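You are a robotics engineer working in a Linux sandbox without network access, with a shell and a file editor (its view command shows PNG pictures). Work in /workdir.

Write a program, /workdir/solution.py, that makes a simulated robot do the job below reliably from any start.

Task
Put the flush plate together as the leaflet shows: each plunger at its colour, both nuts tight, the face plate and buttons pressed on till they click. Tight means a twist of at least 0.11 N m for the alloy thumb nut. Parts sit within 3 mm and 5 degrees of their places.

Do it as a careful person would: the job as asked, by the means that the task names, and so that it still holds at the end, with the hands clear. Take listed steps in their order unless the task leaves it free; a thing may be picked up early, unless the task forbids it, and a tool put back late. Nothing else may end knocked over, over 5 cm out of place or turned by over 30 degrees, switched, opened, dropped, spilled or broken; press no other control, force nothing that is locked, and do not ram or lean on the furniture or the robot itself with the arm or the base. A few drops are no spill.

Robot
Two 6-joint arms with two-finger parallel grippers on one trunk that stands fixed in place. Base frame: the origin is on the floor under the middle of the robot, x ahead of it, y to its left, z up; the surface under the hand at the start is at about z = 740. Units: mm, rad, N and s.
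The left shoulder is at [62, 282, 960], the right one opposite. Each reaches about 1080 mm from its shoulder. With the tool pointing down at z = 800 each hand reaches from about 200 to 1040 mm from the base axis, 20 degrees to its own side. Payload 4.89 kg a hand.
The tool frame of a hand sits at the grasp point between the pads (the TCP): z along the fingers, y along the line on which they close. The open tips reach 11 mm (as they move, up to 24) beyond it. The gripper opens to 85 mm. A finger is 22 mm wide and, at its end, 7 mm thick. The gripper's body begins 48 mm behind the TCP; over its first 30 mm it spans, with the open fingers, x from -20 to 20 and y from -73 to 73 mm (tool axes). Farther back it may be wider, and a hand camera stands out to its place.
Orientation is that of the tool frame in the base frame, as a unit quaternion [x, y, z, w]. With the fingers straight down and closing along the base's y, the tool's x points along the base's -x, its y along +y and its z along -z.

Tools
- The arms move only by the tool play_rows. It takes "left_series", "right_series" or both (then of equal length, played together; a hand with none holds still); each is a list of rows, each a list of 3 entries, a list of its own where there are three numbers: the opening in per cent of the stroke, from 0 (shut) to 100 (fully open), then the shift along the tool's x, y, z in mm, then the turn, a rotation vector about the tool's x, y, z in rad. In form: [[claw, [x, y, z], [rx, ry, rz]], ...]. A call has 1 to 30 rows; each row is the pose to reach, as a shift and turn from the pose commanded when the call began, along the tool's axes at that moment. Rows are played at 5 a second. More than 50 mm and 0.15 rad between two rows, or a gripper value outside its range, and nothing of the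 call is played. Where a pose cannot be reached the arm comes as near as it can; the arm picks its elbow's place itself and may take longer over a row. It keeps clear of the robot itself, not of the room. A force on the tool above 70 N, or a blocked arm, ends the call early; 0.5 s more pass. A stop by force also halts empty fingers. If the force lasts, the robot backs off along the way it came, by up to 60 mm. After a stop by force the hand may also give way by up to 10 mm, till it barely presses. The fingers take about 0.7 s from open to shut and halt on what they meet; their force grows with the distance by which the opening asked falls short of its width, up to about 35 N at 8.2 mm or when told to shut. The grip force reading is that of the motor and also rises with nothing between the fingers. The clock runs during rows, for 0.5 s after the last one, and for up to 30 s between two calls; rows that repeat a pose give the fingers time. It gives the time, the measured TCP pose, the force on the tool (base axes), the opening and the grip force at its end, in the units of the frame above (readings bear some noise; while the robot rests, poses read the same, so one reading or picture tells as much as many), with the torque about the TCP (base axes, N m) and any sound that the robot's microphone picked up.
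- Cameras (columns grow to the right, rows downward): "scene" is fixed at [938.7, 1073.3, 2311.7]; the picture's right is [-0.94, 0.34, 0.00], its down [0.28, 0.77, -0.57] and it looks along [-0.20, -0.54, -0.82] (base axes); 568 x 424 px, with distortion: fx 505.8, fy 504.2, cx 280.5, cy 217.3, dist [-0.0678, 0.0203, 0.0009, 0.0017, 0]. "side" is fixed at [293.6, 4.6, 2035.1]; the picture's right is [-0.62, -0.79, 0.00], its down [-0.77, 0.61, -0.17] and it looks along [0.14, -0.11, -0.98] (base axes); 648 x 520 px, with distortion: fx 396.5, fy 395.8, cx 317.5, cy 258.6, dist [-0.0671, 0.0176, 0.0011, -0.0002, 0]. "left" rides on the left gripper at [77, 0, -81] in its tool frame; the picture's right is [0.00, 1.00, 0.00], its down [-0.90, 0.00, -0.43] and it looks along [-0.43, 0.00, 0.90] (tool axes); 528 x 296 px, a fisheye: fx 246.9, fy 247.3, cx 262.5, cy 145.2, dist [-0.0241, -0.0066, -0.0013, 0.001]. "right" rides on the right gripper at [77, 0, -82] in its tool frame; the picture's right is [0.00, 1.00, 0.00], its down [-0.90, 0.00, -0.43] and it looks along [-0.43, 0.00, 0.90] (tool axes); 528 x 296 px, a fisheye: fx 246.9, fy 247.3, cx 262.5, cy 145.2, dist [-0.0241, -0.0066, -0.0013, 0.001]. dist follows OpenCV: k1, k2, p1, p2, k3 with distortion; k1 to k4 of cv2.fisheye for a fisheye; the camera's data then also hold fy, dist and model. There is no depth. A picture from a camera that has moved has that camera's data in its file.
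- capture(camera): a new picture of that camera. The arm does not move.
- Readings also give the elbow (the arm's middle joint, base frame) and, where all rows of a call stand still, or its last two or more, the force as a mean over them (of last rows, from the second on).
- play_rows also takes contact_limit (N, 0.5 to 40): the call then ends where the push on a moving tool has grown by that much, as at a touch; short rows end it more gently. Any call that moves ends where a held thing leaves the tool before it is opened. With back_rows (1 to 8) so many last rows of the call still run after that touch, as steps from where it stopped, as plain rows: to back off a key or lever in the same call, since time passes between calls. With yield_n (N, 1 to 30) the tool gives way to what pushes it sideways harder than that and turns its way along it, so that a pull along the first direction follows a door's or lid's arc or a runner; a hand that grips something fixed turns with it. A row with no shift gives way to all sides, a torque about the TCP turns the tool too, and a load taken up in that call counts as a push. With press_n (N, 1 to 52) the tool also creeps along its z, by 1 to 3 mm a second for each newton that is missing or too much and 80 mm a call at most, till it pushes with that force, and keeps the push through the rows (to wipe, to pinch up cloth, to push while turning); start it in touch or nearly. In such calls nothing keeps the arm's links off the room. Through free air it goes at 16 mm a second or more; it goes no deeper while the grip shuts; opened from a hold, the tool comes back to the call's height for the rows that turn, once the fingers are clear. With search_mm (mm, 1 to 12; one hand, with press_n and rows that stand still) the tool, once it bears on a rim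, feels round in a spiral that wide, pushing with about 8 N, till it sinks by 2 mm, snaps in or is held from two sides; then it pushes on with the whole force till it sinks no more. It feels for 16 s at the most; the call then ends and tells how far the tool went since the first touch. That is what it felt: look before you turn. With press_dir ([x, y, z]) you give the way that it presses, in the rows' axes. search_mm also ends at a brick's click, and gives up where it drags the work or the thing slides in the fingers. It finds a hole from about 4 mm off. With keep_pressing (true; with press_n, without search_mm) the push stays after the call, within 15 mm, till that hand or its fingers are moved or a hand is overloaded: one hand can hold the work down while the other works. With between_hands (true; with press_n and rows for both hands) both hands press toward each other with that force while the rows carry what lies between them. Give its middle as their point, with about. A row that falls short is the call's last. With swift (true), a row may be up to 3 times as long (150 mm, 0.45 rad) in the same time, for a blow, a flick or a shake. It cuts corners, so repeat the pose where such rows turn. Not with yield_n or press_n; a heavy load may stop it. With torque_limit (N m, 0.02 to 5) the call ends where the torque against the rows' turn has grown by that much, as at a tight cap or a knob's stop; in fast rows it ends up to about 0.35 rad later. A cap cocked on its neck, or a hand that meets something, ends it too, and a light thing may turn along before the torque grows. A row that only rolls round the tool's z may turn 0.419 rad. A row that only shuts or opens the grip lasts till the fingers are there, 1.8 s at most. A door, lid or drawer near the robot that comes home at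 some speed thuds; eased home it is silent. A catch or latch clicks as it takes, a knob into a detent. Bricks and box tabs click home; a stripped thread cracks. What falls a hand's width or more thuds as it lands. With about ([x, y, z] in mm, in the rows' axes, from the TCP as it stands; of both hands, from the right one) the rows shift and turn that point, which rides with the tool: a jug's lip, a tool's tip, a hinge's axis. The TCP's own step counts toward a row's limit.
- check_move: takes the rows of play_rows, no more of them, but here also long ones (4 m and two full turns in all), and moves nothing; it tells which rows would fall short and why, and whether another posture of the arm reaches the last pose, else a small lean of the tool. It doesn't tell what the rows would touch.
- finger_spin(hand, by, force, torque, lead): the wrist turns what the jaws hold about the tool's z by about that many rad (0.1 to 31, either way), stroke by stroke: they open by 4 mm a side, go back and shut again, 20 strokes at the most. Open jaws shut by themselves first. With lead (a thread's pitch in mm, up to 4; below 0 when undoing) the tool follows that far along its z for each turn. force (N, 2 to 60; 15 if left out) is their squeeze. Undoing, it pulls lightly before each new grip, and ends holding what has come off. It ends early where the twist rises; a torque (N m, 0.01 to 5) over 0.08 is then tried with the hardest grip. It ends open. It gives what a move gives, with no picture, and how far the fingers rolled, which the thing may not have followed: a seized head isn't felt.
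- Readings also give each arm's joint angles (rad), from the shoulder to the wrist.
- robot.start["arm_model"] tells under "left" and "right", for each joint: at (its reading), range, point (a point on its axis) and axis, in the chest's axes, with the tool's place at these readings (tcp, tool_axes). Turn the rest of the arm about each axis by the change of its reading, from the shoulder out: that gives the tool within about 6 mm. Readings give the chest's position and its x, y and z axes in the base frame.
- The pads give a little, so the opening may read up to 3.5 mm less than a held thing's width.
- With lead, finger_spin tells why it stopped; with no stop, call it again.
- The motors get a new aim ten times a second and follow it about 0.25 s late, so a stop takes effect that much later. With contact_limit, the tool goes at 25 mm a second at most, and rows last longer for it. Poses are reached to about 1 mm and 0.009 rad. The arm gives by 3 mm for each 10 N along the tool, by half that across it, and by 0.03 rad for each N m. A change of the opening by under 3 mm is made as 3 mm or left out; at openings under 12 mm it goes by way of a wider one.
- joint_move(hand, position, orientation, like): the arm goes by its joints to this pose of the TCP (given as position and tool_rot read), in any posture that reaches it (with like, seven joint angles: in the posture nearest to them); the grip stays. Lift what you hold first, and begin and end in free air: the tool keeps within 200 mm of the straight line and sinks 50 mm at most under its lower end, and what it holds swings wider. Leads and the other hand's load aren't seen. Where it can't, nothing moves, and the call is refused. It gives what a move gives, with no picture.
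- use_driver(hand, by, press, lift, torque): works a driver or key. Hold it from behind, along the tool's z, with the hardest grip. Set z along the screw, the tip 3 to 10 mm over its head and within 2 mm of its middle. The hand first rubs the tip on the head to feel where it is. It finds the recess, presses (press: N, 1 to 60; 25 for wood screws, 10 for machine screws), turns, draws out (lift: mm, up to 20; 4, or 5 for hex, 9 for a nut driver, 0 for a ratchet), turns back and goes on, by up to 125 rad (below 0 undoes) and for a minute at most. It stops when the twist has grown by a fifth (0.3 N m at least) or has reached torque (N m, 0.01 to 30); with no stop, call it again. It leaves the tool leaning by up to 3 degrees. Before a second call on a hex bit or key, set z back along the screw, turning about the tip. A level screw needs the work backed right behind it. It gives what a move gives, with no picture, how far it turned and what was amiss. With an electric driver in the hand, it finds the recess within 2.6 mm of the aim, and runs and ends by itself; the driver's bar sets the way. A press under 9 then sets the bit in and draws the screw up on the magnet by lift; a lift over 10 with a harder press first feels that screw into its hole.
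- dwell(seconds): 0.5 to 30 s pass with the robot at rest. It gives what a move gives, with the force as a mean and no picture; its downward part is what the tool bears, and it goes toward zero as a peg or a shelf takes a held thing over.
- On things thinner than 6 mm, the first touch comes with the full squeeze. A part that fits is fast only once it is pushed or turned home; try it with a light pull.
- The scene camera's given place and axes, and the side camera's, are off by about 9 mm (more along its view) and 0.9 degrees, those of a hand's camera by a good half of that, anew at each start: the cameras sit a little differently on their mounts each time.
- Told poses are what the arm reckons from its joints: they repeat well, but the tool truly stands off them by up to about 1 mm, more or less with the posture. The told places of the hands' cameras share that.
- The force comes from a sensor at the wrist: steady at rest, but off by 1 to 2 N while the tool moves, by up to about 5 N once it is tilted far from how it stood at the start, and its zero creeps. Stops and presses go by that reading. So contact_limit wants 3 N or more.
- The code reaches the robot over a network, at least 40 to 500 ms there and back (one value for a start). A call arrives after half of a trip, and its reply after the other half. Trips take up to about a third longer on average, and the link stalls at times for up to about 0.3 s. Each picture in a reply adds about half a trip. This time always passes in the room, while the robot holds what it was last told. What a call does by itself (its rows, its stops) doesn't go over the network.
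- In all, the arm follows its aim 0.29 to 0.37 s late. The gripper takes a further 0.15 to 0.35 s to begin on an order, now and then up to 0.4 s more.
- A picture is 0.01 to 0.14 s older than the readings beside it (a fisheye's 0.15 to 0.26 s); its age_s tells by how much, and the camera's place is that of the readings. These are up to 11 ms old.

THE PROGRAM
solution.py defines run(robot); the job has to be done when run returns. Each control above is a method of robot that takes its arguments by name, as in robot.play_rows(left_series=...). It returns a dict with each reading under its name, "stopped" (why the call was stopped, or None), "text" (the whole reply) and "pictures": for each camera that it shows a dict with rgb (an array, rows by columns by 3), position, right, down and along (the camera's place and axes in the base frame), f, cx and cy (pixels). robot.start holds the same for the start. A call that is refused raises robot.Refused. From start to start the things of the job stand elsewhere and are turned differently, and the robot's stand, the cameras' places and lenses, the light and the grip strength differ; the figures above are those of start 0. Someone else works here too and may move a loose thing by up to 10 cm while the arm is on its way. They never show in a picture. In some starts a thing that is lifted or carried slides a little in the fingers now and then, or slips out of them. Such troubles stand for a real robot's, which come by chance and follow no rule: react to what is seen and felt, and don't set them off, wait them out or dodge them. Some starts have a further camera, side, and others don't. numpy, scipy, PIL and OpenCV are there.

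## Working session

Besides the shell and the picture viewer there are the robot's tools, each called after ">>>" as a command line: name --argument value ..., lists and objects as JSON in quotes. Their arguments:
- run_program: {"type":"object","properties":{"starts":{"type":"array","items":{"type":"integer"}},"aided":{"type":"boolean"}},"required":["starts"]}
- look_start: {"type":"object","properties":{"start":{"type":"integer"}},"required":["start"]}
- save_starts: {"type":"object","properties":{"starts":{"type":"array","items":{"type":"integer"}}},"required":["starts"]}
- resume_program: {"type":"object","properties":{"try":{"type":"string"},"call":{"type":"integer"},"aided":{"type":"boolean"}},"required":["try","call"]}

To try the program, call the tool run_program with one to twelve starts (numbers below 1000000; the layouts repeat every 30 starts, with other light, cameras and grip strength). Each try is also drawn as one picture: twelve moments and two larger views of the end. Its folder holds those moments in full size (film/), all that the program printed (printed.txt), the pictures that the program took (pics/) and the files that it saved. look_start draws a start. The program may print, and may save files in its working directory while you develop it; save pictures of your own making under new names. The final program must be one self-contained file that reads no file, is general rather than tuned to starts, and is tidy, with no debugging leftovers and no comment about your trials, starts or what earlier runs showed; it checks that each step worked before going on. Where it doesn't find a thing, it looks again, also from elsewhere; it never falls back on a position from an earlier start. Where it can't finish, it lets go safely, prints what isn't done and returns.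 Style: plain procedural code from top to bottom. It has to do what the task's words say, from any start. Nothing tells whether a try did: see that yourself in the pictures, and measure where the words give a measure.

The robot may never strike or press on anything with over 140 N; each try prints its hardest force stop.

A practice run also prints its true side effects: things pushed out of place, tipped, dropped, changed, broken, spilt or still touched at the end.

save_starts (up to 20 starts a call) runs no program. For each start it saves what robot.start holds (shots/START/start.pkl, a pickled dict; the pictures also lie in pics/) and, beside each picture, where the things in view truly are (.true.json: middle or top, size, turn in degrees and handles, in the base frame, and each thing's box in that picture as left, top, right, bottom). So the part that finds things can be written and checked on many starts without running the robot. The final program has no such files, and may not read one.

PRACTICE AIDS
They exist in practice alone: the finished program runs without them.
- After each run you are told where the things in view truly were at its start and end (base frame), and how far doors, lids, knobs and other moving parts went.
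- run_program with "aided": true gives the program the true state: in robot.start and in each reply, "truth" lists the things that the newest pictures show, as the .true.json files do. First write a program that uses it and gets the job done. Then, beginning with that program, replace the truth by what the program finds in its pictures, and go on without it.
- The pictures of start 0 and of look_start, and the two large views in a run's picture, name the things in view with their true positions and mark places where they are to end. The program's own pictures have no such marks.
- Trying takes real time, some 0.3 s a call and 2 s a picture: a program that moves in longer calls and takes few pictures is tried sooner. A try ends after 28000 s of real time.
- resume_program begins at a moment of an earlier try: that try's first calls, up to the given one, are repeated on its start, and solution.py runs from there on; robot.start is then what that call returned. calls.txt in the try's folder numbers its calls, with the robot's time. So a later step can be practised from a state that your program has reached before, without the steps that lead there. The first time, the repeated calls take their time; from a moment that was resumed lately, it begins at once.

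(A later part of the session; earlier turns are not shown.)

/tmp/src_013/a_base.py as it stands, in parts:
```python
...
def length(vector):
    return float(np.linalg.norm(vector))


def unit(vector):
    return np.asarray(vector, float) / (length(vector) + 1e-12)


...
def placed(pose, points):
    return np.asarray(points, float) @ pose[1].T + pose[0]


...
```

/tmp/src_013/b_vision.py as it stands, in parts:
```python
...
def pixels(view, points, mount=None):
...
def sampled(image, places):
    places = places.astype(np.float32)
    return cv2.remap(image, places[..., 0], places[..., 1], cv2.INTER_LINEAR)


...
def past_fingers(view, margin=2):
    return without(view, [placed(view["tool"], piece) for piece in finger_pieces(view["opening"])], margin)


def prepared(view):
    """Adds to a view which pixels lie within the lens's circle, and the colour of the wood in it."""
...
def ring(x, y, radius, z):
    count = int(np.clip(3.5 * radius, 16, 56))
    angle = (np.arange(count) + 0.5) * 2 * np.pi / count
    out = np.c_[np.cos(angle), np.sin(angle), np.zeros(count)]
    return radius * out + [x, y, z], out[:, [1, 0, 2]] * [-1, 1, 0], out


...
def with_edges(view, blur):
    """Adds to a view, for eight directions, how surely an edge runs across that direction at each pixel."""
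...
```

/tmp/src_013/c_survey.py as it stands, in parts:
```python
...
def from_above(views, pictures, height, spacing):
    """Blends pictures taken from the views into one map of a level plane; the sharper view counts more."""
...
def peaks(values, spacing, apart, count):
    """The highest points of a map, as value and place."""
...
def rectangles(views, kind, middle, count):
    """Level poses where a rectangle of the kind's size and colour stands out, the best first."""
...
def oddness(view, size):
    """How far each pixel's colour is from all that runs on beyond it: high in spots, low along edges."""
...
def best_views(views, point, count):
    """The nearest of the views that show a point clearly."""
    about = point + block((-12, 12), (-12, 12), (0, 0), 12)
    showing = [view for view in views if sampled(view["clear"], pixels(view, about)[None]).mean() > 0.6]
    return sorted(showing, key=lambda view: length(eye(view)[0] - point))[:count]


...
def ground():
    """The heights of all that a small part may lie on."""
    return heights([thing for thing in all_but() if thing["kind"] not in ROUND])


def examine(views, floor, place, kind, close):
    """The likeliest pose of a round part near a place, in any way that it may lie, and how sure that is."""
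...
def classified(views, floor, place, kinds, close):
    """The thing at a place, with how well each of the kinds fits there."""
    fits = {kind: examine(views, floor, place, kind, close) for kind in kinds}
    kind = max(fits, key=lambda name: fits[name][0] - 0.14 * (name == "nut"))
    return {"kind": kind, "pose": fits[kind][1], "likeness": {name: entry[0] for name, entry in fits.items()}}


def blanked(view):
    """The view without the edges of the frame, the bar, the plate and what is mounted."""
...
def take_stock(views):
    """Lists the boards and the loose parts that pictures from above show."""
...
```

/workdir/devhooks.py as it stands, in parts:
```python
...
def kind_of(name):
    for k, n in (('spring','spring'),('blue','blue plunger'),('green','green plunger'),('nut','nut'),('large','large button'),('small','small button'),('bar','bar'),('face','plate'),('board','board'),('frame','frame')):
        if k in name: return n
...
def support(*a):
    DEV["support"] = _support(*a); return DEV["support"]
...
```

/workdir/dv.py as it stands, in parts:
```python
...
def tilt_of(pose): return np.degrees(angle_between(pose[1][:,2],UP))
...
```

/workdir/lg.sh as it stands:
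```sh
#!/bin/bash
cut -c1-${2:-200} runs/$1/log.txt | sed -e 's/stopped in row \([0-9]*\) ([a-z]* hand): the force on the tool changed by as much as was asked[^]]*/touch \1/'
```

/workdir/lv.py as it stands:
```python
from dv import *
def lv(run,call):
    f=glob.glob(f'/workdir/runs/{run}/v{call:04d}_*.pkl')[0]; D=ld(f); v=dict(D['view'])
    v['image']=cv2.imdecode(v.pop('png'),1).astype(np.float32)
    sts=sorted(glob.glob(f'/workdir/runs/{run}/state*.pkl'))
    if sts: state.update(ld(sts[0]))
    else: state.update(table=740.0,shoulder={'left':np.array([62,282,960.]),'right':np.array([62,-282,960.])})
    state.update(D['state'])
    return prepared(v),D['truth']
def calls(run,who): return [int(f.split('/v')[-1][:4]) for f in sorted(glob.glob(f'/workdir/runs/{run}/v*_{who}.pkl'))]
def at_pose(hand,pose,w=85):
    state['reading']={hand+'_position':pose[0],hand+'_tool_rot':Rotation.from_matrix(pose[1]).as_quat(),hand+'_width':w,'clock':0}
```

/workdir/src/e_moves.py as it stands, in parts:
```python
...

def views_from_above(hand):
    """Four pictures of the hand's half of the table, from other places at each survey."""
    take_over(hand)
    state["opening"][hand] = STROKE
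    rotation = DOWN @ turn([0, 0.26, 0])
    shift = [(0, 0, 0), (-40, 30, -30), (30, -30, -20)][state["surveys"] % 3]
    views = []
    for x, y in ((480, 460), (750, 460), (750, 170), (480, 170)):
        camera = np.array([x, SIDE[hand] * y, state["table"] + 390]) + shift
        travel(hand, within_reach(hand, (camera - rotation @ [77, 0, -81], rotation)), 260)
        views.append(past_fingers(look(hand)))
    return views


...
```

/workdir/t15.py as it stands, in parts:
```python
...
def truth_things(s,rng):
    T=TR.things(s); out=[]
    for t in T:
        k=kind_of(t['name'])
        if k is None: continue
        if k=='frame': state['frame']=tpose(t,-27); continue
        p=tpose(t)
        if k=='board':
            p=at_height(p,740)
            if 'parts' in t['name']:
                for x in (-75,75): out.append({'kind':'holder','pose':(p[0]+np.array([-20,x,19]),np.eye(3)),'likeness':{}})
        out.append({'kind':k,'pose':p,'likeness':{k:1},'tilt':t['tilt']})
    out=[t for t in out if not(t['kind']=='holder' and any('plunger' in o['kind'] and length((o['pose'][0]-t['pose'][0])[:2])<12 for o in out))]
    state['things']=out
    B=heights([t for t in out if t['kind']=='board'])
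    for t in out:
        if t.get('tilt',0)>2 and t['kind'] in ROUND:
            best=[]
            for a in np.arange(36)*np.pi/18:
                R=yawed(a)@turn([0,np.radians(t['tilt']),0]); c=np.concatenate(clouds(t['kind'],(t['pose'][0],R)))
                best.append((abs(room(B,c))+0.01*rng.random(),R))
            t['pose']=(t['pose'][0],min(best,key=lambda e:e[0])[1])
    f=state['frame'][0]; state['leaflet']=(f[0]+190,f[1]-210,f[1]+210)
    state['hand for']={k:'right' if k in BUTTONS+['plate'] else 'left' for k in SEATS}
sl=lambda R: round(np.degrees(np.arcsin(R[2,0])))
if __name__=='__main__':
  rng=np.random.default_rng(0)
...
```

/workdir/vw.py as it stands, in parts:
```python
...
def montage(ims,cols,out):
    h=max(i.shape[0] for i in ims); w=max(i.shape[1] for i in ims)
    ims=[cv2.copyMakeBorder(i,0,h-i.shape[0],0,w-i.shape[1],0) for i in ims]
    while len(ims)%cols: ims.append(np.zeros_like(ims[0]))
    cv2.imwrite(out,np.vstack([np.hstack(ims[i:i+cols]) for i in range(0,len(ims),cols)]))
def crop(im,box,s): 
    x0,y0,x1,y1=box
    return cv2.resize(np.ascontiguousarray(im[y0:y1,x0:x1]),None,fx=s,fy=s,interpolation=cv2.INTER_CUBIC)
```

```bash
cd /workdir; cat > t17.py <<'E'
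from lv import *
import re,os
def survey_data(run,k=0):
    cs=calls(run,'views_from_above')[8*k:8*k+8]
    V=[];T=[]
    for c in cs:
        v,t=lv(run,c); V.append(past_fingers(v))
        for x in t:
            if not any(o['name']==x['name'] and length(np.subtract(o['centre'],x['centre']))<5 for o in T): T.append(x)
    if k==0:
        S=ld(sorted(glob.glob(f'/workdir/runs/{run}/state*.pkl'))[0]); state.update(S)
    V=[past_fingers(prepared(v)) for v in V]
    return V,T
def report(run,T):
    miss=[];used=set()
    for t in T:
        k=kind_of(t['name'])
        if k in (None,'frame'): continue
        if state['mounted'] and k!='board' and length((np.array(t['centre'])-state['frame'][0])[:2])<100: continue
        c=[(length((o['pose'][0]-t['centre'])[:2]),i) for i,o in enumerate(state['things']) if k in o['likeness'] or k==o['kind']]
        d,i=min(c,default=(999,-1))
        if d>12: miss.append(f"MISS {k} {t['centre']} tilt {t['tilt']}")
        else:
            used.add(i); o=state['things'][i]
            if o['kind']!=k or d>5 or abs(o['pose'][0][2]-t['centre'][2])>7 and k!='board': miss.append(f"{k} as {o['kind']} d {(o['pose'][0]-t['centre']).round()} tilt {t['tilt']}")
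    return miss,len([o for i,o in enumerate(state['things']) if i not in used and o['kind']!='holder'])
if __name__=='__main__':
    for run in sys.argv[2:]:
        run=os.path.basename(run)
        V,T=survey_data(run); t0=time.time()
        if sys.argv[1]=='redo': state['leaflet']=None; take_stock(V)
        print(run,*report(run,T),round(time.time()-t0),flush=True)
E
python3 t17.py as_was runs/013* runs/014*
```

```text
013_start2 [] 5 0
013_start28 [] 3 0
013_start6 [] 6 0
013_start9 [] 0 0
014_start120 ['MISS large button [615.0, -168.0, 759.0] tilt 0'] 5 0
014_start121 [] 0 0
014_start129 [] 2 0
014_start130 [] 6 0
014_start131 [] 5 0
014_start134 [] 3 0
014_start136 ['nut as spring d [1. 1. 8.] tilt 90'] 3 0
014_start139 [] 5 0
014_start142 ['MISS bar [720.0, 373.0, 753.0] tilt 0'] 3 0
014_start143 [] 5 0
014_start149 ['nut as nut d [ 9. -1.  4.] tilt 90'] 3 0
014_start28 [] 5 0
```

```bash
cd /workdir; python3 -c "
from t17 import *
ims=[]
for run,k,kind in (('014_start120',0,'large button'),('014_start121',1,'large button'),('014_start142',0,'bar')):
    V,T=survey_data(run,k)
    t=[t for t in T if kind_of(t['name'])==kind][0]; p=np.array(t['centre'],float)
    for v in best_views(V,p,3):
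        c=np.clip(pixels(v,p),[100,70],[428,226]).astype(int)
        ims.append(crop(v['image'][...,::-1].astype(np.uint8),(c[0]-100,c[1]-70,c[0]+100,c[1]+70),2.5))
    while len(ims)%3: ims.append(ims[-1]*0)
    if kind=='bar': print(rectangles(V,'bar',11,3))
    else:
        W=[with_edges(blanked(v),0.8) for v in V]
        odd=from_above(W,[oddness(v,14) for v in W],16,2.0)
        g=cv2.GaussianBlur(odd,(0,0),7); i=((p[:2]-CORNER)/2).astype(int); print('odd',g[i[0],i[1]],[(round(a,2),b) for a,b in peaks(g,2.0,18,60) if length(b-p[:2])<45])
        print(classified(best_views(W,p,3),ground(),p[:2],BUTTONS,False)['likeness'])
montage(ims,3,'v/a.png')
"
```

```text
odd 0.16304918 [(0.19, array([ 622., -146.]))]
{'large button': 0.6600428832267367, 'small button': 0.3244068293086598}
odd 0.11269061 [(0.12, array([ 676., -238.]))]
{'large button': 0.6359472104371506, 'small button': 0.27228418900286905}
[(0.3622491955757141, (array([720., 376., 751.]), array([[ 0.21, -0.98,  0.  ],
       [ 0.98,  0.21,  0.  ],
       [ 0.  ,  0.  ,  1.  ]]))), (0.22944778203964233, (array([244., 556., 751.]), array([[-0.31, -0.95,  0.  ],
       [ 0.95, -0.31,  0.  ],
       [ 0.  ,  0.  ,  1.  ]]))), (0.22914209961891174, (array([ 244., -512.,  751.]), array([[ 0.31, -0.95,  0.  ],
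       [ 0.95,  0.31,  0.  ],
       [ 0.  ,  0.  ,  1.  ]])))]
```

View /workdir/v/a.png

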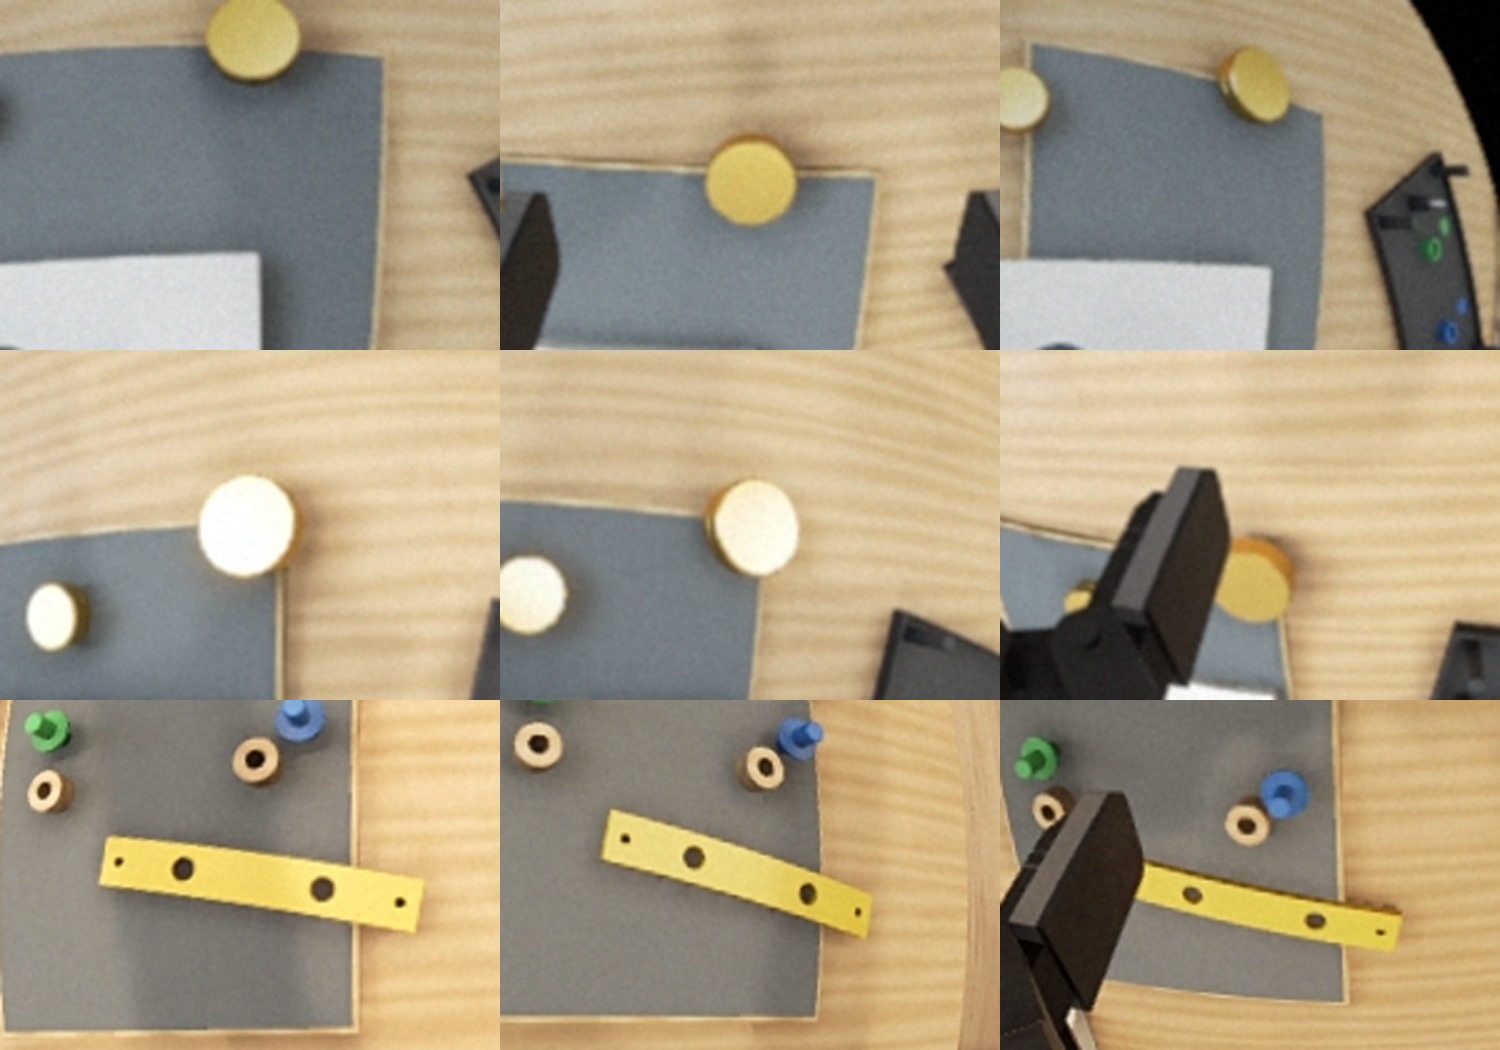

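```bash
cd /workdir; grep -h -A1 "touch\|force on the tool" runs/014_start142/log.txt | head -12 | cut -c1-330; python3 -c "
from lv import *
ims=[]
for c in calls('014_start142','pick')[0:6]:
    v,T=lv('014_start142',c); ims.append(v['image'][...,::-1].astype(np.uint8)); print(c,v['tool'][0],v['tool'][1][:,2])
for c in calls('014_start149','close_views')[-6:]:
    v,T=lv('014_start149',c); im=v['image'][...,::-1].astype(np.uint8); ims.append(crop(im,(176,90,352,189),3))
montage(ims,3,'v/a.png')
"
```

```text
   95.0 c54      ~ play_rows ['stopped in row 9 (left hand): the force on the tool changed by as much as was asked; the commanded pose now li'] {'contact_limit': 4.0}
   97.4 c54      < lower gap 15.0 off [-0.15, 0.63] turn [-0.19, -0.0, -0.26] F [-0.9, 2.4, -1.1] w 45.6 
--
  121.2 c69      ~ play_rows ['stopped in row 17 (left hand): the force on the tool changed by as much as was asked; the commanded pose now l'] {'contact_limit': 4.0}
  125.4 c69      < lower gap 0.1 off [-0.08, 0.34] turn [0.05, -0.25, -0.23] F [-0.2, -0.1, 1.2] w 26.9 
--
  145.4 c81      ~ play_rows ['stopped in row 7 (left hand): the force on the tool changed by as much as was asked; the commanded pose now li'] {'contact_limit': 4.0}
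  147.5 c81      < lower gap 20.0 off [0.33, 0.16] turn [0.12, 0.07, 0.02] F [-1.8, 3.0, -1.7] w 45.1 
--
  163.0 c91      ~ play_rows ['stopped in row 11 (left hand): the force on the tool changed by as much as was asked; the commanded pose now l'] {'contact_limit': 4.0}
  166.0 c91      < lower gap 6.2 off [0.71, 0.13] turn [0.23, 0.01, -0.14] F [-1.7, 2.5, -1.2] w 45.1 
--
53 [555.5 124.5 800.7] [ 0.16  0.7  -0.7 ]
63 [410.  277.6 798.8] [ 0.01  0.   -1.  ]
80 [555.5 122.8 799.5] [ 0.19  0.75 -0.64]
90 [556.5 125.4 802.2] [ 0.15  0.63 -0.76]
100 [557.1 128.8 802.5] [ 0.13  0.56 -0.82]
111 [563.1 154.7 802. ] [-0.14 -0.63 -0.76]
```

View /workdir/v/a.png

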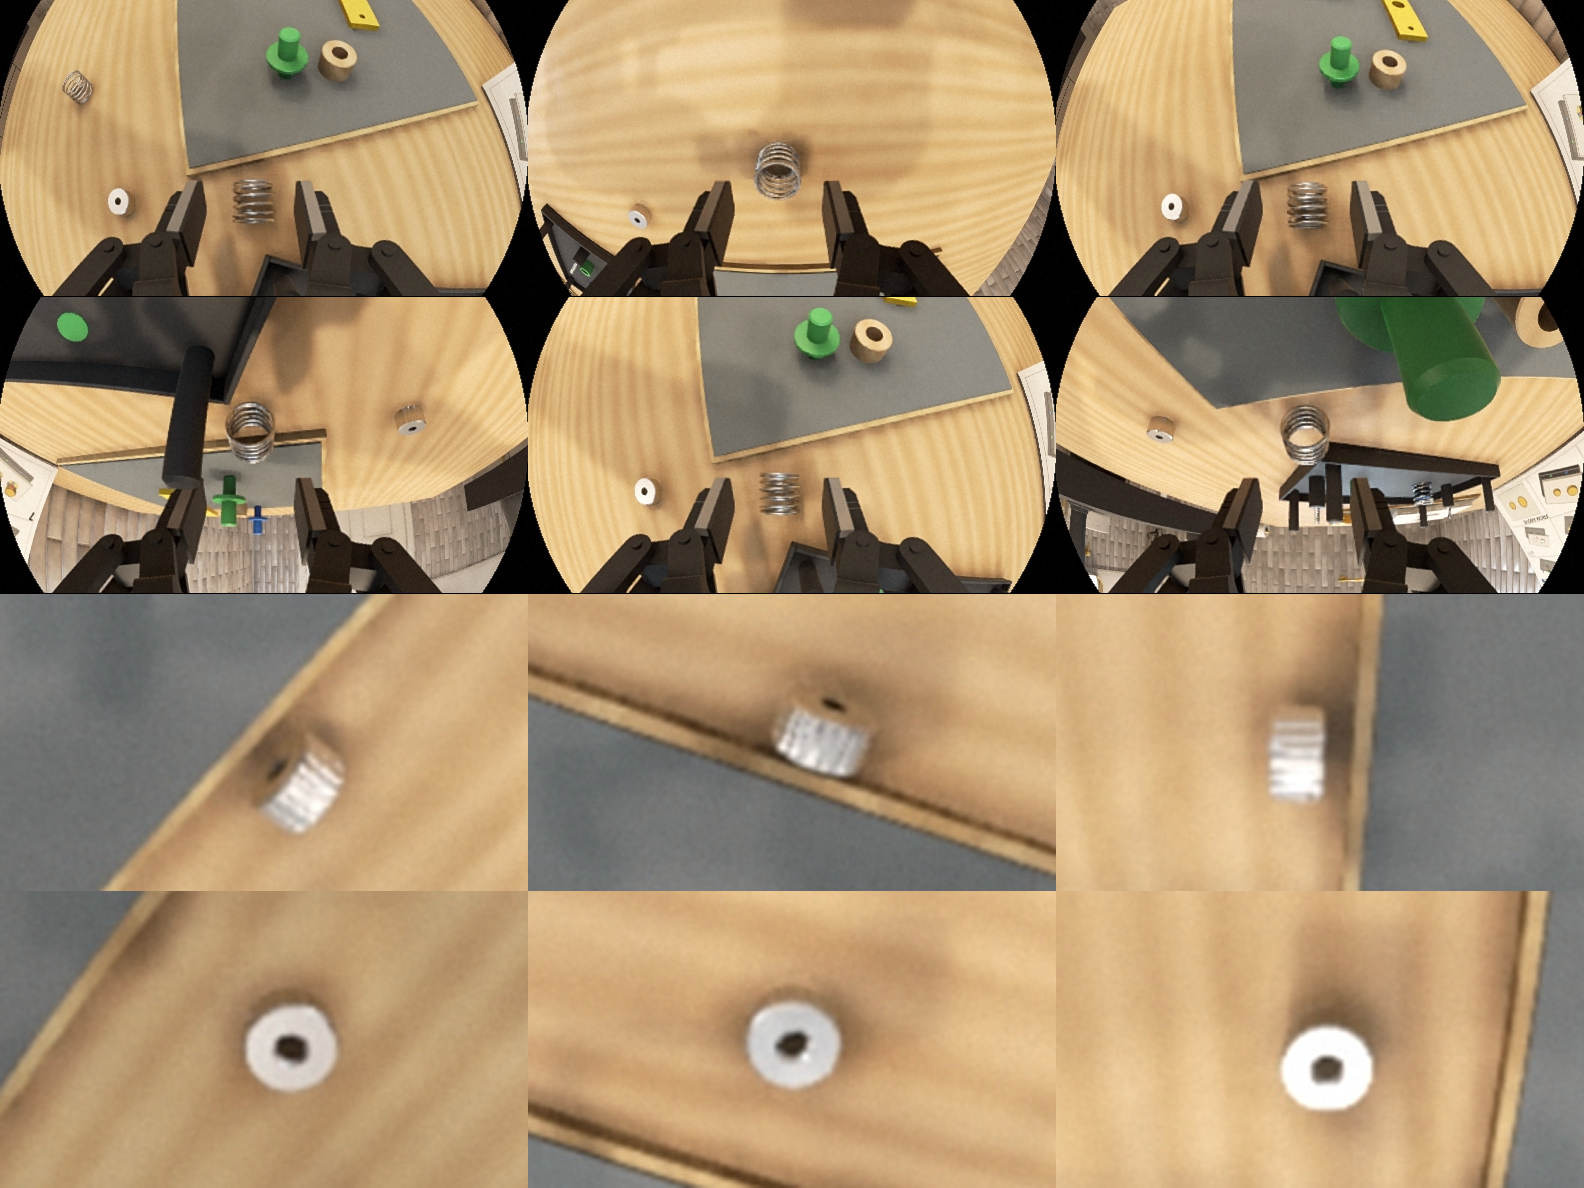

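```bash
cd /workdir; cat > st.py <<'E'
import re,sys,glob,collections,numpy as np
R=collections.defaultdict(list)
for f in sorted(sum([glob.glob(f'/workdir/runs/{p}_*/log.txt') for p in sys.argv[1:]],[])):
    kind=None;ins=False;tries=0;run=f.split('/')[-2]
    for l in open(f):
        m=re.search(r"> mount \('([a-z ]+)'",l)
        if m: kind=m[1]
        if '> insert' in l: ins=True;tries=0;last=None
        m=re.search(r"sits_well (\w+) support ([\d.]+) shift (\[.*?\]) turn (\[.*?\])",l)
        if m:
            sh,tu=eval(m[3]),eval(m[4]); R[kind,'support'].append(float(m[2])); R[kind,'dx'].append(sh[0]); R[kind,'dz'].append(sh[2]); R[kind,'ry'].append(tu[1])
            if m[1]=='False' or np.linalg.norm(sh)>1.5 or np.linalg.norm(tu)>3.5: print(run,kind,l.strip()[:150])
        m=re.search(r"fix_frame (\w+) support ([\d.]+)",l)
        if m and ins: R[kind,'frame'].append(float(m[2]))
        m=re.search(r"lower gap (\S+)",l)
        if m and ins: tries+=1; last=float(m[1])
        if '< insert' in l:
            ins=False
            if 'True' in l: R[kind,'gap'].append(last); R[kind,'tries'].append(tries)
        elif m and not ins and 'top' in R['_','_'][-1:]: R[kind,'topgap'].append(float(m[1]))
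        if '> tighten' in l or '> press_home' in l: R['_','_'].append('top')
        if '< tighten' in l or '< press_home' in l: R['_','_'].append('')
for k in dict.fromkeys(k for k,_ in R if k!='_'):
    print(k,len(R[k,'gap']),'tries',dict(collections.Counter(R[k,'tries'])),' '.join(f"{n} {min(v):.2f}/{np.median(v):.2f}/{max(v):.2f}" for (kk,n),v in R.items() if kk==k and v and n!='tries'))
E
python3 st.py 014
```

```text
014_start120 blue plunger 255.6 c118     < sits_well True support 0.57 shift [1.75, 0.03, -0.16] turn [0.0, -0.81, -0.0] [est-true [ 0.1 -0.4 -0.6] tilt 1 yaw -155] v0118_inser
014_start121 spring 263.2 c117     < sits_well True support 0.63 shift [0.81, 0.02, 0.08] turn [0.0, -4.63, 0.0] [est-true [ 0.2 -0.3 -1.1] tilt 180 yaw -120] v0117_inser
014_start129 spring 108.4 c58      < sits_well True support 0.64 shift [1.49, 0.04, -0.7] turn [0.0, -0.94, 0.0] [est-true [0.1 0.4 0.4] tilt 0 yaw -162] v0058_insert.pkl
014_start130 green plunger 228.3 c121     < sits_well True support 0.45 shift [1.55, 0.02, -0.06] turn [0.0, 0.52, 0.0] [est-true [-0.3  0.5  0.3] tilt 1 yaw 103] v0121_insert.p
014_start131 spring 308.0 c160     < sits_well True support 0.62 shift [1.52, 0.11, -0.38] turn [0.0, -0.76, 0.0] [est-true [-0.1  0.2 -0.2] tilt 180 yaw -179] v0160_inse
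014_start131 plate 827.4 c279     < sits_well True support 0.84 shift [0.19, 0.5, -1.84] turn [0.9, -0.61, -0.14] [est-true [ 0.4 -4.1  6.6] tilt 1 yaw -81] v0279_insert
014_start134 spring 180.2 c89      < sits_well True support 0.74 shift [1.79, 0.06, -0.4] turn [-0.0, -1.99, 0.0] [est-true [-0.4  0.1 -0.7] tilt 0 yaw 83] v0089_insert.p
014_start139 spring 131.8 c73      < sits_well True support 0.70 shift [0.83, -0.01, -0.08] turn [-0.0, -4.43, 0.0] [est-true [-0.   0.6  0. ] tilt 0 yaw 13] v0073_insert
spring 24 tries {1: 24} support 0.58/0.68/0.74 dx -0.22/0.81/1.79 dz -0.73/-0.18/0.77 ry -4.63/-1.29/-0.07 frame 0.66/0.77/0.85 gap -1.20/-0.35/0.40
blue plunger 12 tries {1: 10, 2: 2} support 0.39/0.45/0.57 dx -0.21/0.58/1.75 dz -0.30/0.14/0.47 ry -2.75/-0.92/1.57 frame 0.65/0.81/0.87 gap -1.20/-0.70/0.00
green plunger 12 tries {1: 11, 3: 1} support 0.37/0.44/0.58 dx -0.03/0.80/1.55 dz -0.35/0.14/0.38 ry -1.62/-0.44/1.20 frame 0.69/0.80/0.86 gap -1.20/-0.50/0.70
bar 12 tries {1: 12} support 0.79/0.83/0.87 dx -0.45/-0.15/0.14 dz -0.65/0.03/0.32 ry -0.19/-0.00/0.32 frame 0.75/0.80/0.88 gap -0.60/0.10/0.70
nut 24 tries {1: 24} support 0.58/0.73/0.85 dx -0.02/0.38/0.90 dz -0.21/-0.03/0.12 ry -1.63/0.24/0.85 frame 0.64/0.75/0.81 gap -1.30/-0.45/1.80 topgap -1.00/-0.30/0.00
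plate 9 tries {1: 7, 2: 2} support 0.68/0.79/0.84 dx -0.17/0.15/0.69 dz -1.84/0.01/0.21 ry -0.61/0.06/0.35 gap -2.20/-1.10/1.30 topgap -0.20/0.20/1.10
large button 9 tries {1: 9} support 0.68/0.74/0.79 dx -0.39/-0.22/-0.01 dz -0.07/0.57/0.99 ry -1.37/-0.46/-0.23 frame 0.64/0.77/0.82 gap -0.90/-0.50/0.90 topgap -0.60/-0.20/0.90
small button 9 tries {4: 1, 1: 5, 2: 2, 6: 1} support 0.57/0.77/0.79 dx -0.93/-0.29/0.16 dz 0.40/0.46/1.01 ry -0.97/-0.36/-0.01 frame 0.67/0.79/0.85 gap -0.80/-0.60/0.30 topgap -0.50/-0.20/1.00
```

```bash
cd /workdir; for r in runs/014_*; do s=$(basename $r); ./lg.sh $s 200 | awk '/mount \(.small/{f=1} f' | awk '/> insert/{g=1} /< insert/{g=0} g' | grep -v "~ play\|> insert" | sed -e 's/^.\{17\}//; s/tilt.*yaw -*[0-9]*\] v0.*//; s/ F \[.*//; s/< sits_well True support//; s/< fix_frame True support/ | frame/; s/\[[0-9]\{3\}.*est-true/est-true/; s/ tilt 0 yaw.*//; s/< lower/ |/' | paste - - - | sed -e 's/  */ /g; s/\t//g' | cut -c1-215 | sed "s/^/${s:9} /" ; done
```

```text
120  0.77 shift [-0.93, 0.02, 0.54] turn [0.0, -0.22, -0.0] [est-true [0.9 1. 0. ]  | frame 0.74 shift [0.21, 0.43, 0.0] turn [0.0, 0.0, 0.05] est-true [-0.4 0.4 0. ] | gap 10.1 off [-0.2, -0.74] turn [0.14, 0.02, 0.21]
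120  0.76 shift [-0.86, 0.08, 0.49] turn [-0.0, -0.08, -0.0] [est-true [ 1.1 0.8 -0.1]  | frame 0.73 shift [-0.09, -0.27, 0.0] turn [0.0, 0.0, -0.04] est-true [-0.5 0.7 0. ] | gap 4.5 off [0.38, 0.06] turn [-0.44, -0.02
120  0.77 shift [-0.88, 0.06, 0.46] turn [-0.0, -0.2, -0.0] [est-true [0.1 0.6 0.9]  | frame 0.70 shift [0.23, 0.1, 0.0] turn [0.0, 0.0, 0.02] est-true [-0.7 0.4 0. ] | gap 10.3 off [0.2, 0.33] turn [0.2, -0.2, 0.09]
120  0.76 shift [-0.82, 0.08, 0.4] turn [0.0, -0.01, -0.0] [est-true [0.6 0.1 0.2]  | frame 0.73 shift [-0.15, -0.05, 0.0] turn [0.0, 0.0, -0.03] est-true [-0.5 0.6 0. ] | gap 0.3 off [-0.22, 0.47] turn [-0.22, 0.04, 0.
121  0.71 shift [-0.19, 0.1, 0.76] turn [-0.0, -0.36, 0.0] [est-true [-0.1 -0.1 -1.1]  | frame 0.79 shift [-0.09, 0.06, 0.0] turn [0.0, 0.0, -0.01] est-true [ 0. -0.3 0. ] | gap -0.6 off [0.14, 0.09] turn [-0.16, -0.13,
129  0.57 shift [-0.27, 0.08, 0.45] turn [0.0, -0.78, 0.0] [est-true [ 0.2 -0.3 -0.3]  | frame 0.79 shift [0.41, 0.58, 0.0] turn [0.0, 0.0, 0.11] est-true [-0. -0.5 0. ] | gap -0.6 off [0.14, -0.05] turn [-0.16, 0.13, -
134  0.70 shift [0.01, 0.03, 0.99] turn [-0.0, -0.94, -0.0] [est-true [ 0.4 0.4 -0.5]  | frame 0.74 shift [-0.16, -0.41, 0.0] turn [0.0, 0.0, -0.07] est-true [0.3 0.1 0. ] | gap 3.4 off [-0.37, -0.32] turn [-0.0, 0.1, -
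134  0.71 shift [0.01, 0.02, 1.01] turn [0.0, -0.97, -0.0] [est-true [-0.2 -0.1 -1. ]  | frame 0.78 shift [-0.09, 0.07, 0.0] turn [0.0, 0.0, 0.05] est-true [0.2 0. 0. ] | gap -0.8 off [0.03, -0.02] turn [0.0, 0.1, 0.42]
136  0.78 shift [-0.23, -0.03, 0.61] turn [-0.0, -0.23, 0.0] [est-true [-0.4 0.3 -0.4]  | frame 0.70 shift [0.35, -1.12, 0.0] turn [0.0, 0.0, 0.03] est-true [ 0.5 -0.1 0. ] | gap 3.4 off [0.61, -0.21] turn [-0.19, 0.15,
136  0.77 shift [-0.21, -0.03, 0.61] turn [0.0, -0.23, 0.0] [est-true [-0. -0.2 -1.3]  | frame 0.67 shift [-0.3, 0.03, 0.0] turn [0.0, 0.0, -0.01] est-true [ 0.8 -0.1 0. ] | gap -0.5 off [-0.07, -0.23] turn [0.27, 0.11,
139  0.68 shift [-0.16, -0.02, 0.42] turn [-0.0, -0.48, -0.0] [est-true [ 0.1 0.1 -0.5]  | frame 0.85 shift [0.14, -0.91, 0.0] turn [0.0, 0.0, -0.01] est-true [-0.9 -0.9 0. ] | gap -0.7 off [0.05, 0.01] turn [0.35, 0.24
142  0.76 shift [0.16, 0.07, 0.49] turn [0.0, -0.17, -0.0] [est-true [-0.7 0.2 -0.4]  | frame 0.80 shift [0.21, 0.6, 0.0] turn [0.0, 0.0, 0.47] est-true [-0.3 0.7 0. ] | gap -0.7 off [0.91, -0.15] turn [0.25, 0.03, 0.09
143  0.68 shift [-0.14, 0.08, 0.7] turn [0.0, -0.78, -0.0] [est-true [-0.1 -0.3 -0.4]  | frame 0.80 shift [0.12, -0.04, 0.0] turn [0.0, 0.0, -0.0] est-true [-0. 0.2 0. ] | gap -0.6 off [-0.36, -0.0] turn [-0.2, -0.29, 0
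28  0.79 shift [-0.3, 0.11, 0.44] turn [0.0, -0.37, 0.0] [est-true [ 0.2 -0.3 0.1]  | frame 0.79 shift [0.41, -0.45, 0.0] turn [0.0, 0.0, 0.32] est-true [-0.3 0.5 0. ] | gap 5.0 off [0.61, 0.43] turn [0.21, 0.08, 0.03]
28  0.78 shift [-0.33, 0.08, 0.45] turn [0.0, -0.34, -0.0] [est-true [-0.2 -0.3 0.1]  | frame 0.80 shift [-0.28, 0.03, 0.0] turn [0.0, 0.0, 0.04] est-true [-0.1 0.3 0. ] | gap 4.8 off [0.36, 0.37] turn [0.19, -0.03, 0.
28  0.78 shift [-0.31, 0.08, 0.43] turn [-0.0, -0.35, 0.0] [est-true [ 0.6 -0.2 -0. ]  | frame 0.82 shift [0.22, 0.04, 0.0] turn [0.0, 0.0, -0.04] est-true [-0.3 0.4 0. ] | gap 4.6 off [0.73, 0.14] turn [0.21, 0.08, 0.
28  0.79 shift [-0.29, 0.09, 0.45] turn [-0.0, -0.41, -0.0] [est-true [ 0.5 -0.1 -0.1]  | frame 0.78 shift [0.15, -0.06, 0.0] turn [0.0, 0.0, -0.06] est-true [0.6 0.5 0. ] | gap 4.6 off [0.55, 0.49] turn [0.21, 0.08, 0
28  0.78 shift [-0.31, 0.08, 0.43] turn [0.0, -0.36, -0.0] [est-true [ 0.5 -0.2 -0.2]  | frame 0.81 shift [-0.2, 0.09, 0.0] turn [0.0, 0.0, 0.1] est-true [0.8 0.3 0. ] | gap 10.2 off [0.38, 0.29] turn [-0.26, 0.04, 0.1
28  0.77 shift [-0.3, 0.1, 0.43] turn [-0.0, -0.38, 0.0] [est-true [ 0.6 -0.4 0.2]  | frame 0.84 shift [0.14, -0.2, 0.0] turn [0.0, 0.0, -0.05] est-true [0.7 0.6 0. ] | gap 0.3 off [0.65, 0.32] turn [-0.26, 0.04, 0.14]
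```

```bash
cd /workdir; cat > t18.py <<'E'
from lv import *
import re,os
def inspections(pattern):
    for f in sorted(glob.glob(f'/workdir/runs/{pattern}/log.txt')):
        run=f.split('/')[-2]; cs=calls(run,'close_views'); kind=None
        for l in open(f):
            m=re.search(r"> mount \('([a-z ]+)'",l)
            if m: kind=m[1]
            m=re.search(r" c(\d+) +< inspect",l)
            if m: yield run,kind,[c for c in cs if c<=int(m[1])][-3:]
def get(run,cs):
    V=[];T=[]
    for c in cs:
        v,t=lv(run,c); V.append(v); T=t+[x for x in T if not any(x['name']==o['name'] and length(np.subtract(x['centre'],o['centre']))<30 for o in t)]
    xy=np.mean([v['tool'][0][:2] for v in V],axis=0)
    th=min(state['things'],key=lambda t:length(t['pose'][0][:2]-xy)+100*(t['kind']=='board'))
    return V,T,th
def darkness(views,pose,way):
    out=[]
    for v in views:
        face=unit(eye(v)[0]-pose[0])@pose[1][:,2]*way
        if face>0.3:
            b=[sampled(v['image'].mean(axis=2),pixels(v,placed(pose,ring(0,0,r,5.5*way)[0]))[None]).mean() for r in (1,3.1,5.5)]
            out.append(round((b[1]-b[0])/(b[2]-b[0]+1e-6),2))
    return out
if __name__=='__main__':
  for run,kind,cs in inspections('01[34]*'):
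    if kind!='nut': continue
    V,T,th=get(run,cs); V=[with_edges(blanked(past_fingers(v)),1.2) for v in V]
    t=min([t for t in T if 'nut' in t['name']],key=lambda t:length(t['centre']-th['pose'][0]))
    if length(t['centre']-th['pose'][0])>20: continue
    s,pose=examine(V,ground(),np.array(t['centre'][:2]),'nut',True)
    fl=(pose[0],pose[1]@DOWN)
    print(run[9:],t['tilt'],round(tilt_of(pose)),round(s,2),'same/flip %.2f %.2f'%(support(V,SHAPES['nut'],pose),support(V,SHAPES['nut'],fl)),(pose[0]-t['centre']).round(1),'top',darkness(V,pose,1),'bottom',darkness(V,pose,-1))
E
python3 t18.py | sed -e 's/np.float32//g; s/[()]//g'
```

```text
2 0 0 0.76 same/flip 0.76 0.59 [-0.4 -0.7 -0.1] top [0.77, 0.73, 0.78] bottom []
2 0 0 0.76 same/flip 0.76 0.59 [-0.7 -0.8 -0.1] top [0.75, 0.72, 0.79] bottom []
2 0 0 0.76 same/flip 0.76 0.59 [-0.7 -0.4  0.3] top [0.79, 0.75, 0.81] bottom []
6 0 0 0.75 same/flip 0.75 0.60 [0.3 0.  0.8] top [0.77, 0.76, 0.75] bottom []
6 0 0 0.76 same/flip 0.75 0.62 [0.6 0.6 0.2] top [0.82, 0.7, 0.76] bottom []
120 0 0 0.8 same/flip 0.79 0.62 [ 0.4 -0.   1.3] top [0.81, 0.76, 0.88] bottom []
120 0 0 0.78 same/flip 0.78 0.61 [0.6 0.  1. ] top [0.84, 0.75, 0.78] bottom []
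121 0 0 0.73 same/flip 0.73 0.56 [-0.3 -0.3 -0.2] top [0.78, 0.74, 0.78] bottom []
121 0 0 0.73 same/flip 0.73 0.56 [-0.5 -0.5 -0.3] top [0.76, 0.73, 0.77] bottom []
121 0 0 0.73 same/flip 0.72 0.55 [-0.  -0.3 -0.1] top [0.8, 0.74, 0.79] bottom []
129 0 0 0.73 same/flip 0.73 0.56 [ 0.7 -0.6  0.4] top [0.82, 0.72, 0.78] bottom []
129 0 0 0.71 same/flip 0.70 0.53 [ 0.4 -0.1  0.5] top [0.79, 0.78, 0.8] bottom []
130 0 0 0.76 same/flip 0.76 0.58 [-0.  -0.2  0.7] top [0.81, 0.74, 0.83] bottom []
130 0 0 0.73 same/flip 0.73 0.55 [ 0.3 -0.1  0.7] top [0.92, 0.75, 0.85] bottom []
131 0 0 0.73 same/flip 0.73 0.54 [-0.2 -0.3  0.4] top [0.79, 0.74, 0.79] bottom []
131 0 0 0.7 same/flip 0.69 0.52 [ 0.4 -0.4  0.2] top [0.76, 0.74, 0.75] bottom []
134 0 0 0.73 same/flip 0.73 0.56 [ 0.1 -0.2  0.7] top [0.82, 0.76, 0.75] bottom []
134 0 0 0.77 same/flip 0.77 0.60 [ 0.4 -0.3  0.2] top [0.85, 0.71, 0.78] bottom []
136 0 0 0.76 same/flip 0.75 0.57 [ 0.3 -0.4  0.9] top [0.87, 0.79, 0.8] bottom []
136 90 90 0.46 same/flip 0.49 0.45 [-0.2 -0.2  1.1] top [0.64] bottom []
136 0 0 0.72 same/flip 0.72 0.54 [-0.2 -0.5  1.2] top [0.8, 0.73, 0.79] bottom []
139 0 0 0.8 same/flip 0.79 0.63 [-0.4 -0.   0.2] top [0.8, 0.74, 0.85] bottom []
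139 90 84 0.56 same/flip 0.59 0.55 [-0.3  0.6 -1.1] top [0.85] bottom []
139 0 0 0.78 same/flip 0.77 0.63 [ 0.2  0.3 -0.3] top [0.79, 0.69, 0.76] bottom []
142 0 0 0.77 same/flip 0.76 0.60 [-0.6 -0.1  0.7] top [0.77, 0.75, 0.81] bottom []
142 90 89 0.54 same/flip 0.57 0.52 [-0.3  0.2 -0. ] top [0.3] bottom [1.55]
142 0 0 0.79 same/flip 0.78 0.62 [-1.  -0.3  0.9] top [0.84, 0.74, 0.8] bottom []
143 0 0 0.74 same/flip 0.73 0.59 [-0.2  0.1  0.4] top [0.76, 0.71, 0.8] bottom []
143 0 0 0.79 same/flip 0.79 0.63 [ 0.2 -0.4  0.3] top [0.77, 0.7, 0.83] bottom []
149 0 0 0.74 same/flip 0.73 0.55 [0.2 0.1 0.6] top [0.8, 0.75, 0.84] bottom []
149 90 89 0.49 same/flip 0.52 0.51 [-0.3  0.7 -0.5] top [0.59] bottom [0.62]
149 90 90 0.47 same/flip 0.50 0.50 [-0.2  1.3 -0.5] top [0.66] bottom [0.49]
149 90 92 0.54 same/flip 0.57 0.54 [-0.   0.8 -0.8] top [0.66] bottom [0.53]
149 150 0 0.67 same/flip 0.67 0.67 [-1.7 -2.7 -4.8] top [0.4, 0.55, 0.39] bottom []
28 0 0 0.79 same/flip 0.79 0.61 [-0.1 -0.1  0.4] top [0.81, 0.78, 0.84] bottom []
28 0 0 0.73 same/flip 0.73 0.57 [-0.5  0.4  0.3] top [0.81, 0.71, 0.86] bottom []
```

```bash
cd /workdir; cat > t19.py <<'E'
from t17 import *
for run in sys.argv[1:]:
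  run=os.path.basename(run)
  for k in range(min(2,len(calls(run,'views_from_above'))//8)):
    V,T=survey_data(run,k)
    W=[with_edges(blanked(v),0.8) for v in V]
    rims=from_above(W,[v['edges'].max(axis=0) for v in W],23,2.0)
    out=[]
    for kind in BUTTONS:
        R=ROUND[kind]; far=2*np.hypot(*(np.indices((41,41))-20))
        on,inside=np.abs(far-R)<3,far<R-6
        m=cv2.filter2D(rims,-1,(on/on.sum()-inside/inside.sum()).astype(np.float32))
        t=[t for t in T if kind_of(t['name'])==kind][0]
        P=peaks(m,2.0,18,12); hit=[i for i,(a,b) in enumerate(P) if length(b-t['centre'][:2])<8]
        out.append(f"{kind[:5]} rank {hit} {[round(P[i][0],2) for i in hit]} d {[round(length(P[i][1]-t['centre'][:2])) for i in hit]} top {[round(a,2) for a,_ in P[:3]]} 8th {P[7][0]:.2f}")
    for kind,mid in (('bar',11),('plate',13)):
        out.append(f"{kind} {[round(s,2) for s,_ in rectangles(V,kind,mid,2)]}")
    print(run[9:],k,*out,flush=True)
E
python3 t19.py runs/013* runs/014*
```

```text
2 0 large rank [0] [0.69] d [1] top [0.69, 0.31, 0.3] 8th 0.25 small rank [0] [0.53] d [1] top [0.53, 0.44, 0.38] 8th 0.30 bar [0.92, 0.23] plate [0.81, 0.46]
28 0 large rank [0] [0.45] d [1] top [0.45, 0.35, 0.32] 8th 0.25 small rank [0] [0.67] d [1] top [0.67, 0.44, 0.36] 8th 0.32 bar [0.94, 0.23] plate [0.83, 0.44]
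28 1 large rank [0] [0.48] d [1] top [0.48, 0.38, 0.34] 8th 0.25 small rank [0] [0.65] d [1] top [0.65, 0.38, 0.35] 8th 0.29 bar [0.92, 0.24] plate [0.83, 0.45]
6 0 large rank [0] [0.45] d [1] top [0.45, 0.39, 0.28] 8th 0.24 small rank [0] [0.61] d [1] top [0.61, 0.34, 0.34] 8th 0.28 bar [0.9, 0.23] plate [0.81, 0.4]
9 0 large rank [0] [0.71] d [1] top [0.71, 0.34, 0.31] 8th 0.28 small rank [0] [0.51] d [3] top [0.51, 0.41, 0.38] 8th 0.32 bar [0.95, 0.23] plate [0.84, 0.47]
120 0 large rank [0] [0.55] d [1] top [0.55, 0.31, 0.3] 8th 0.25 small rank [1] [0.41] d [3] top [0.59, 0.41, 0.4] 8th 0.33 bar [0.88, 0.23] plate [0.77, 0.45]
120 1 large rank [0] [0.5] d [1] top [0.5, 0.3, 0.29] 8th 0.24 small rank [1] [0.46] d [1] top [0.59, 0.46, 0.35] 8th 0.29 bar [0.24, 0.23] plate [0.48, 0.43]
121 0 large rank [0] [0.5] d [1] top [0.5, 0.27, 0.26] 8th 0.22 small rank [0] [0.69] d [0] top [0.69, 0.35, 0.32] 8th 0.26 bar [0.88, 0.23] plate [0.83, 0.45]
121 1 large rank [0] [0.54] d [3] top [0.54, 0.32, 0.32] 8th 0.24 small rank [0] [0.7] d [0] top [0.7, 0.36, 0.35] 8th 0.30 bar [0.81, 0.24] plate [0.84, 0.36]
129 0 large rank [0] [0.68] d [1] top [0.68, 0.43, 0.32] 8th 0.25 small rank [0] [0.49] d [2] top [0.49, 0.33, 0.33] 8th 0.30 bar [0.95, 0.23] plate [0.81, 0.37]
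130 0 large rank [0] [0.68] d [1] top [0.68, 0.3, 0.27] 8th 0.24 small rank [0] [0.67] d [1] top [0.67, 0.55, 0.33] 8th 0.29 bar [0.92, 0.23] plate [0.84, 0.46]
130 1 large rank [0] [0.65] d [1] top [0.65, 0.32, 0.31] 8th 0.26 small rank [0] [0.66] d [1] top [0.66, 0.49, 0.38] 8th 0.33 bar [0.5, 0.24] plate [0.67, 0.31]
131 0 large rank [0] [0.69] d [1] top [0.69, 0.31, 0.27] 8th 0.24 small rank [0] [0.51] d [2] top [0.51, 0.38, 0.33] 8th 0.28 bar [0.95, 0.23] plate [0.83, 0.45]
131 1 large rank [0] [0.66] d [1] top [0.66, 0.32, 0.29] 8th 0.24 small rank [0] [0.54] d [1] top [0.54, 0.51, 0.33] 8th 0.30 bar [0.92, 0.23] plate [0.83, 0.36]
134 0 large rank [0] [0.61] d [1] top [0.61, 0.33, 0.31] 8th 0.23 small rank [0] [0.66] d [2] top [0.66, 0.49, 0.37] 8th 0.28 bar [0.79, 0.23] plate [0.83, 0.48]
136 0 large rank [0] [0.62] d [2] top [0.62, 0.31, 0.27] 8th 0.24 small rank [0] [0.36] d [3] top [0.36, 0.32, 0.31] 8th 0.27 bar [0.9, 0.23] plate [0.83, 0.46]
139 0 large rank [0] [0.46] d [1] top [0.46, 0.32, 0.32] 8th 0.28 small rank [3] [0.36] d [3] top [0.43, 0.39, 0.37] 8th 0.32 bar [0.8, 0.23] plate [0.86, 0.49]
142 0 large rank [0] [0.61] d [1] top [0.61, 0.34, 0.31] 8th 0.27 small rank [0] [0.66] d [2] top [0.66, 0.38, 0.38] 8th 0.33 bar [0.36, 0.23] plate [0.8, 0.45]
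142 1 large rank [0] [0.58] d [1] top [0.58, 0.27, 0.27] 8th 0.25 small rank [0] [0.67] d [1] top [0.67, 0.37, 0.35] 8th 0.30 bar [0.47, 0.23] plate [0.81, 0.39]
143 0 large rank [0] [0.67] d [0] top [0.67, 0.34, 0.3] 8th 0.27 small rank [0] [0.66] d [0] top [0.66, 0.38, 0.38] 8th 0.28 bar [0.84, 0.23] plate [0.82, 0.48]
149 0 large rank [0] [0.47] d [3] top [0.47, 0.29, 0.28] 8th 0.23 small rank [0] [0.55] d [1] top [0.55, 0.53, 0.37] 8th 0.28 bar [0.88, 0.23] plate [0.85, 0.44]
149 1 large rank [0] [0.56] d [3] top [0.56, 0.34, 0.33] 8th 0.27 small rank [0] [0.58] d [1] top [0.58, 0.49, 0.41] 8th 0.31 bar [0.44, 0.24] plate [0.85, 0.36]
28 0 large rank [0] [0.45] d [1] top [0.45, 0.37, 0.31] 8th 0.25 small rank [0] [0.67] d [1] top [0.67, 0.42, 0.35] 8th 0.32 bar [0.93, 0.23] plate [0.83, 0.48]
```

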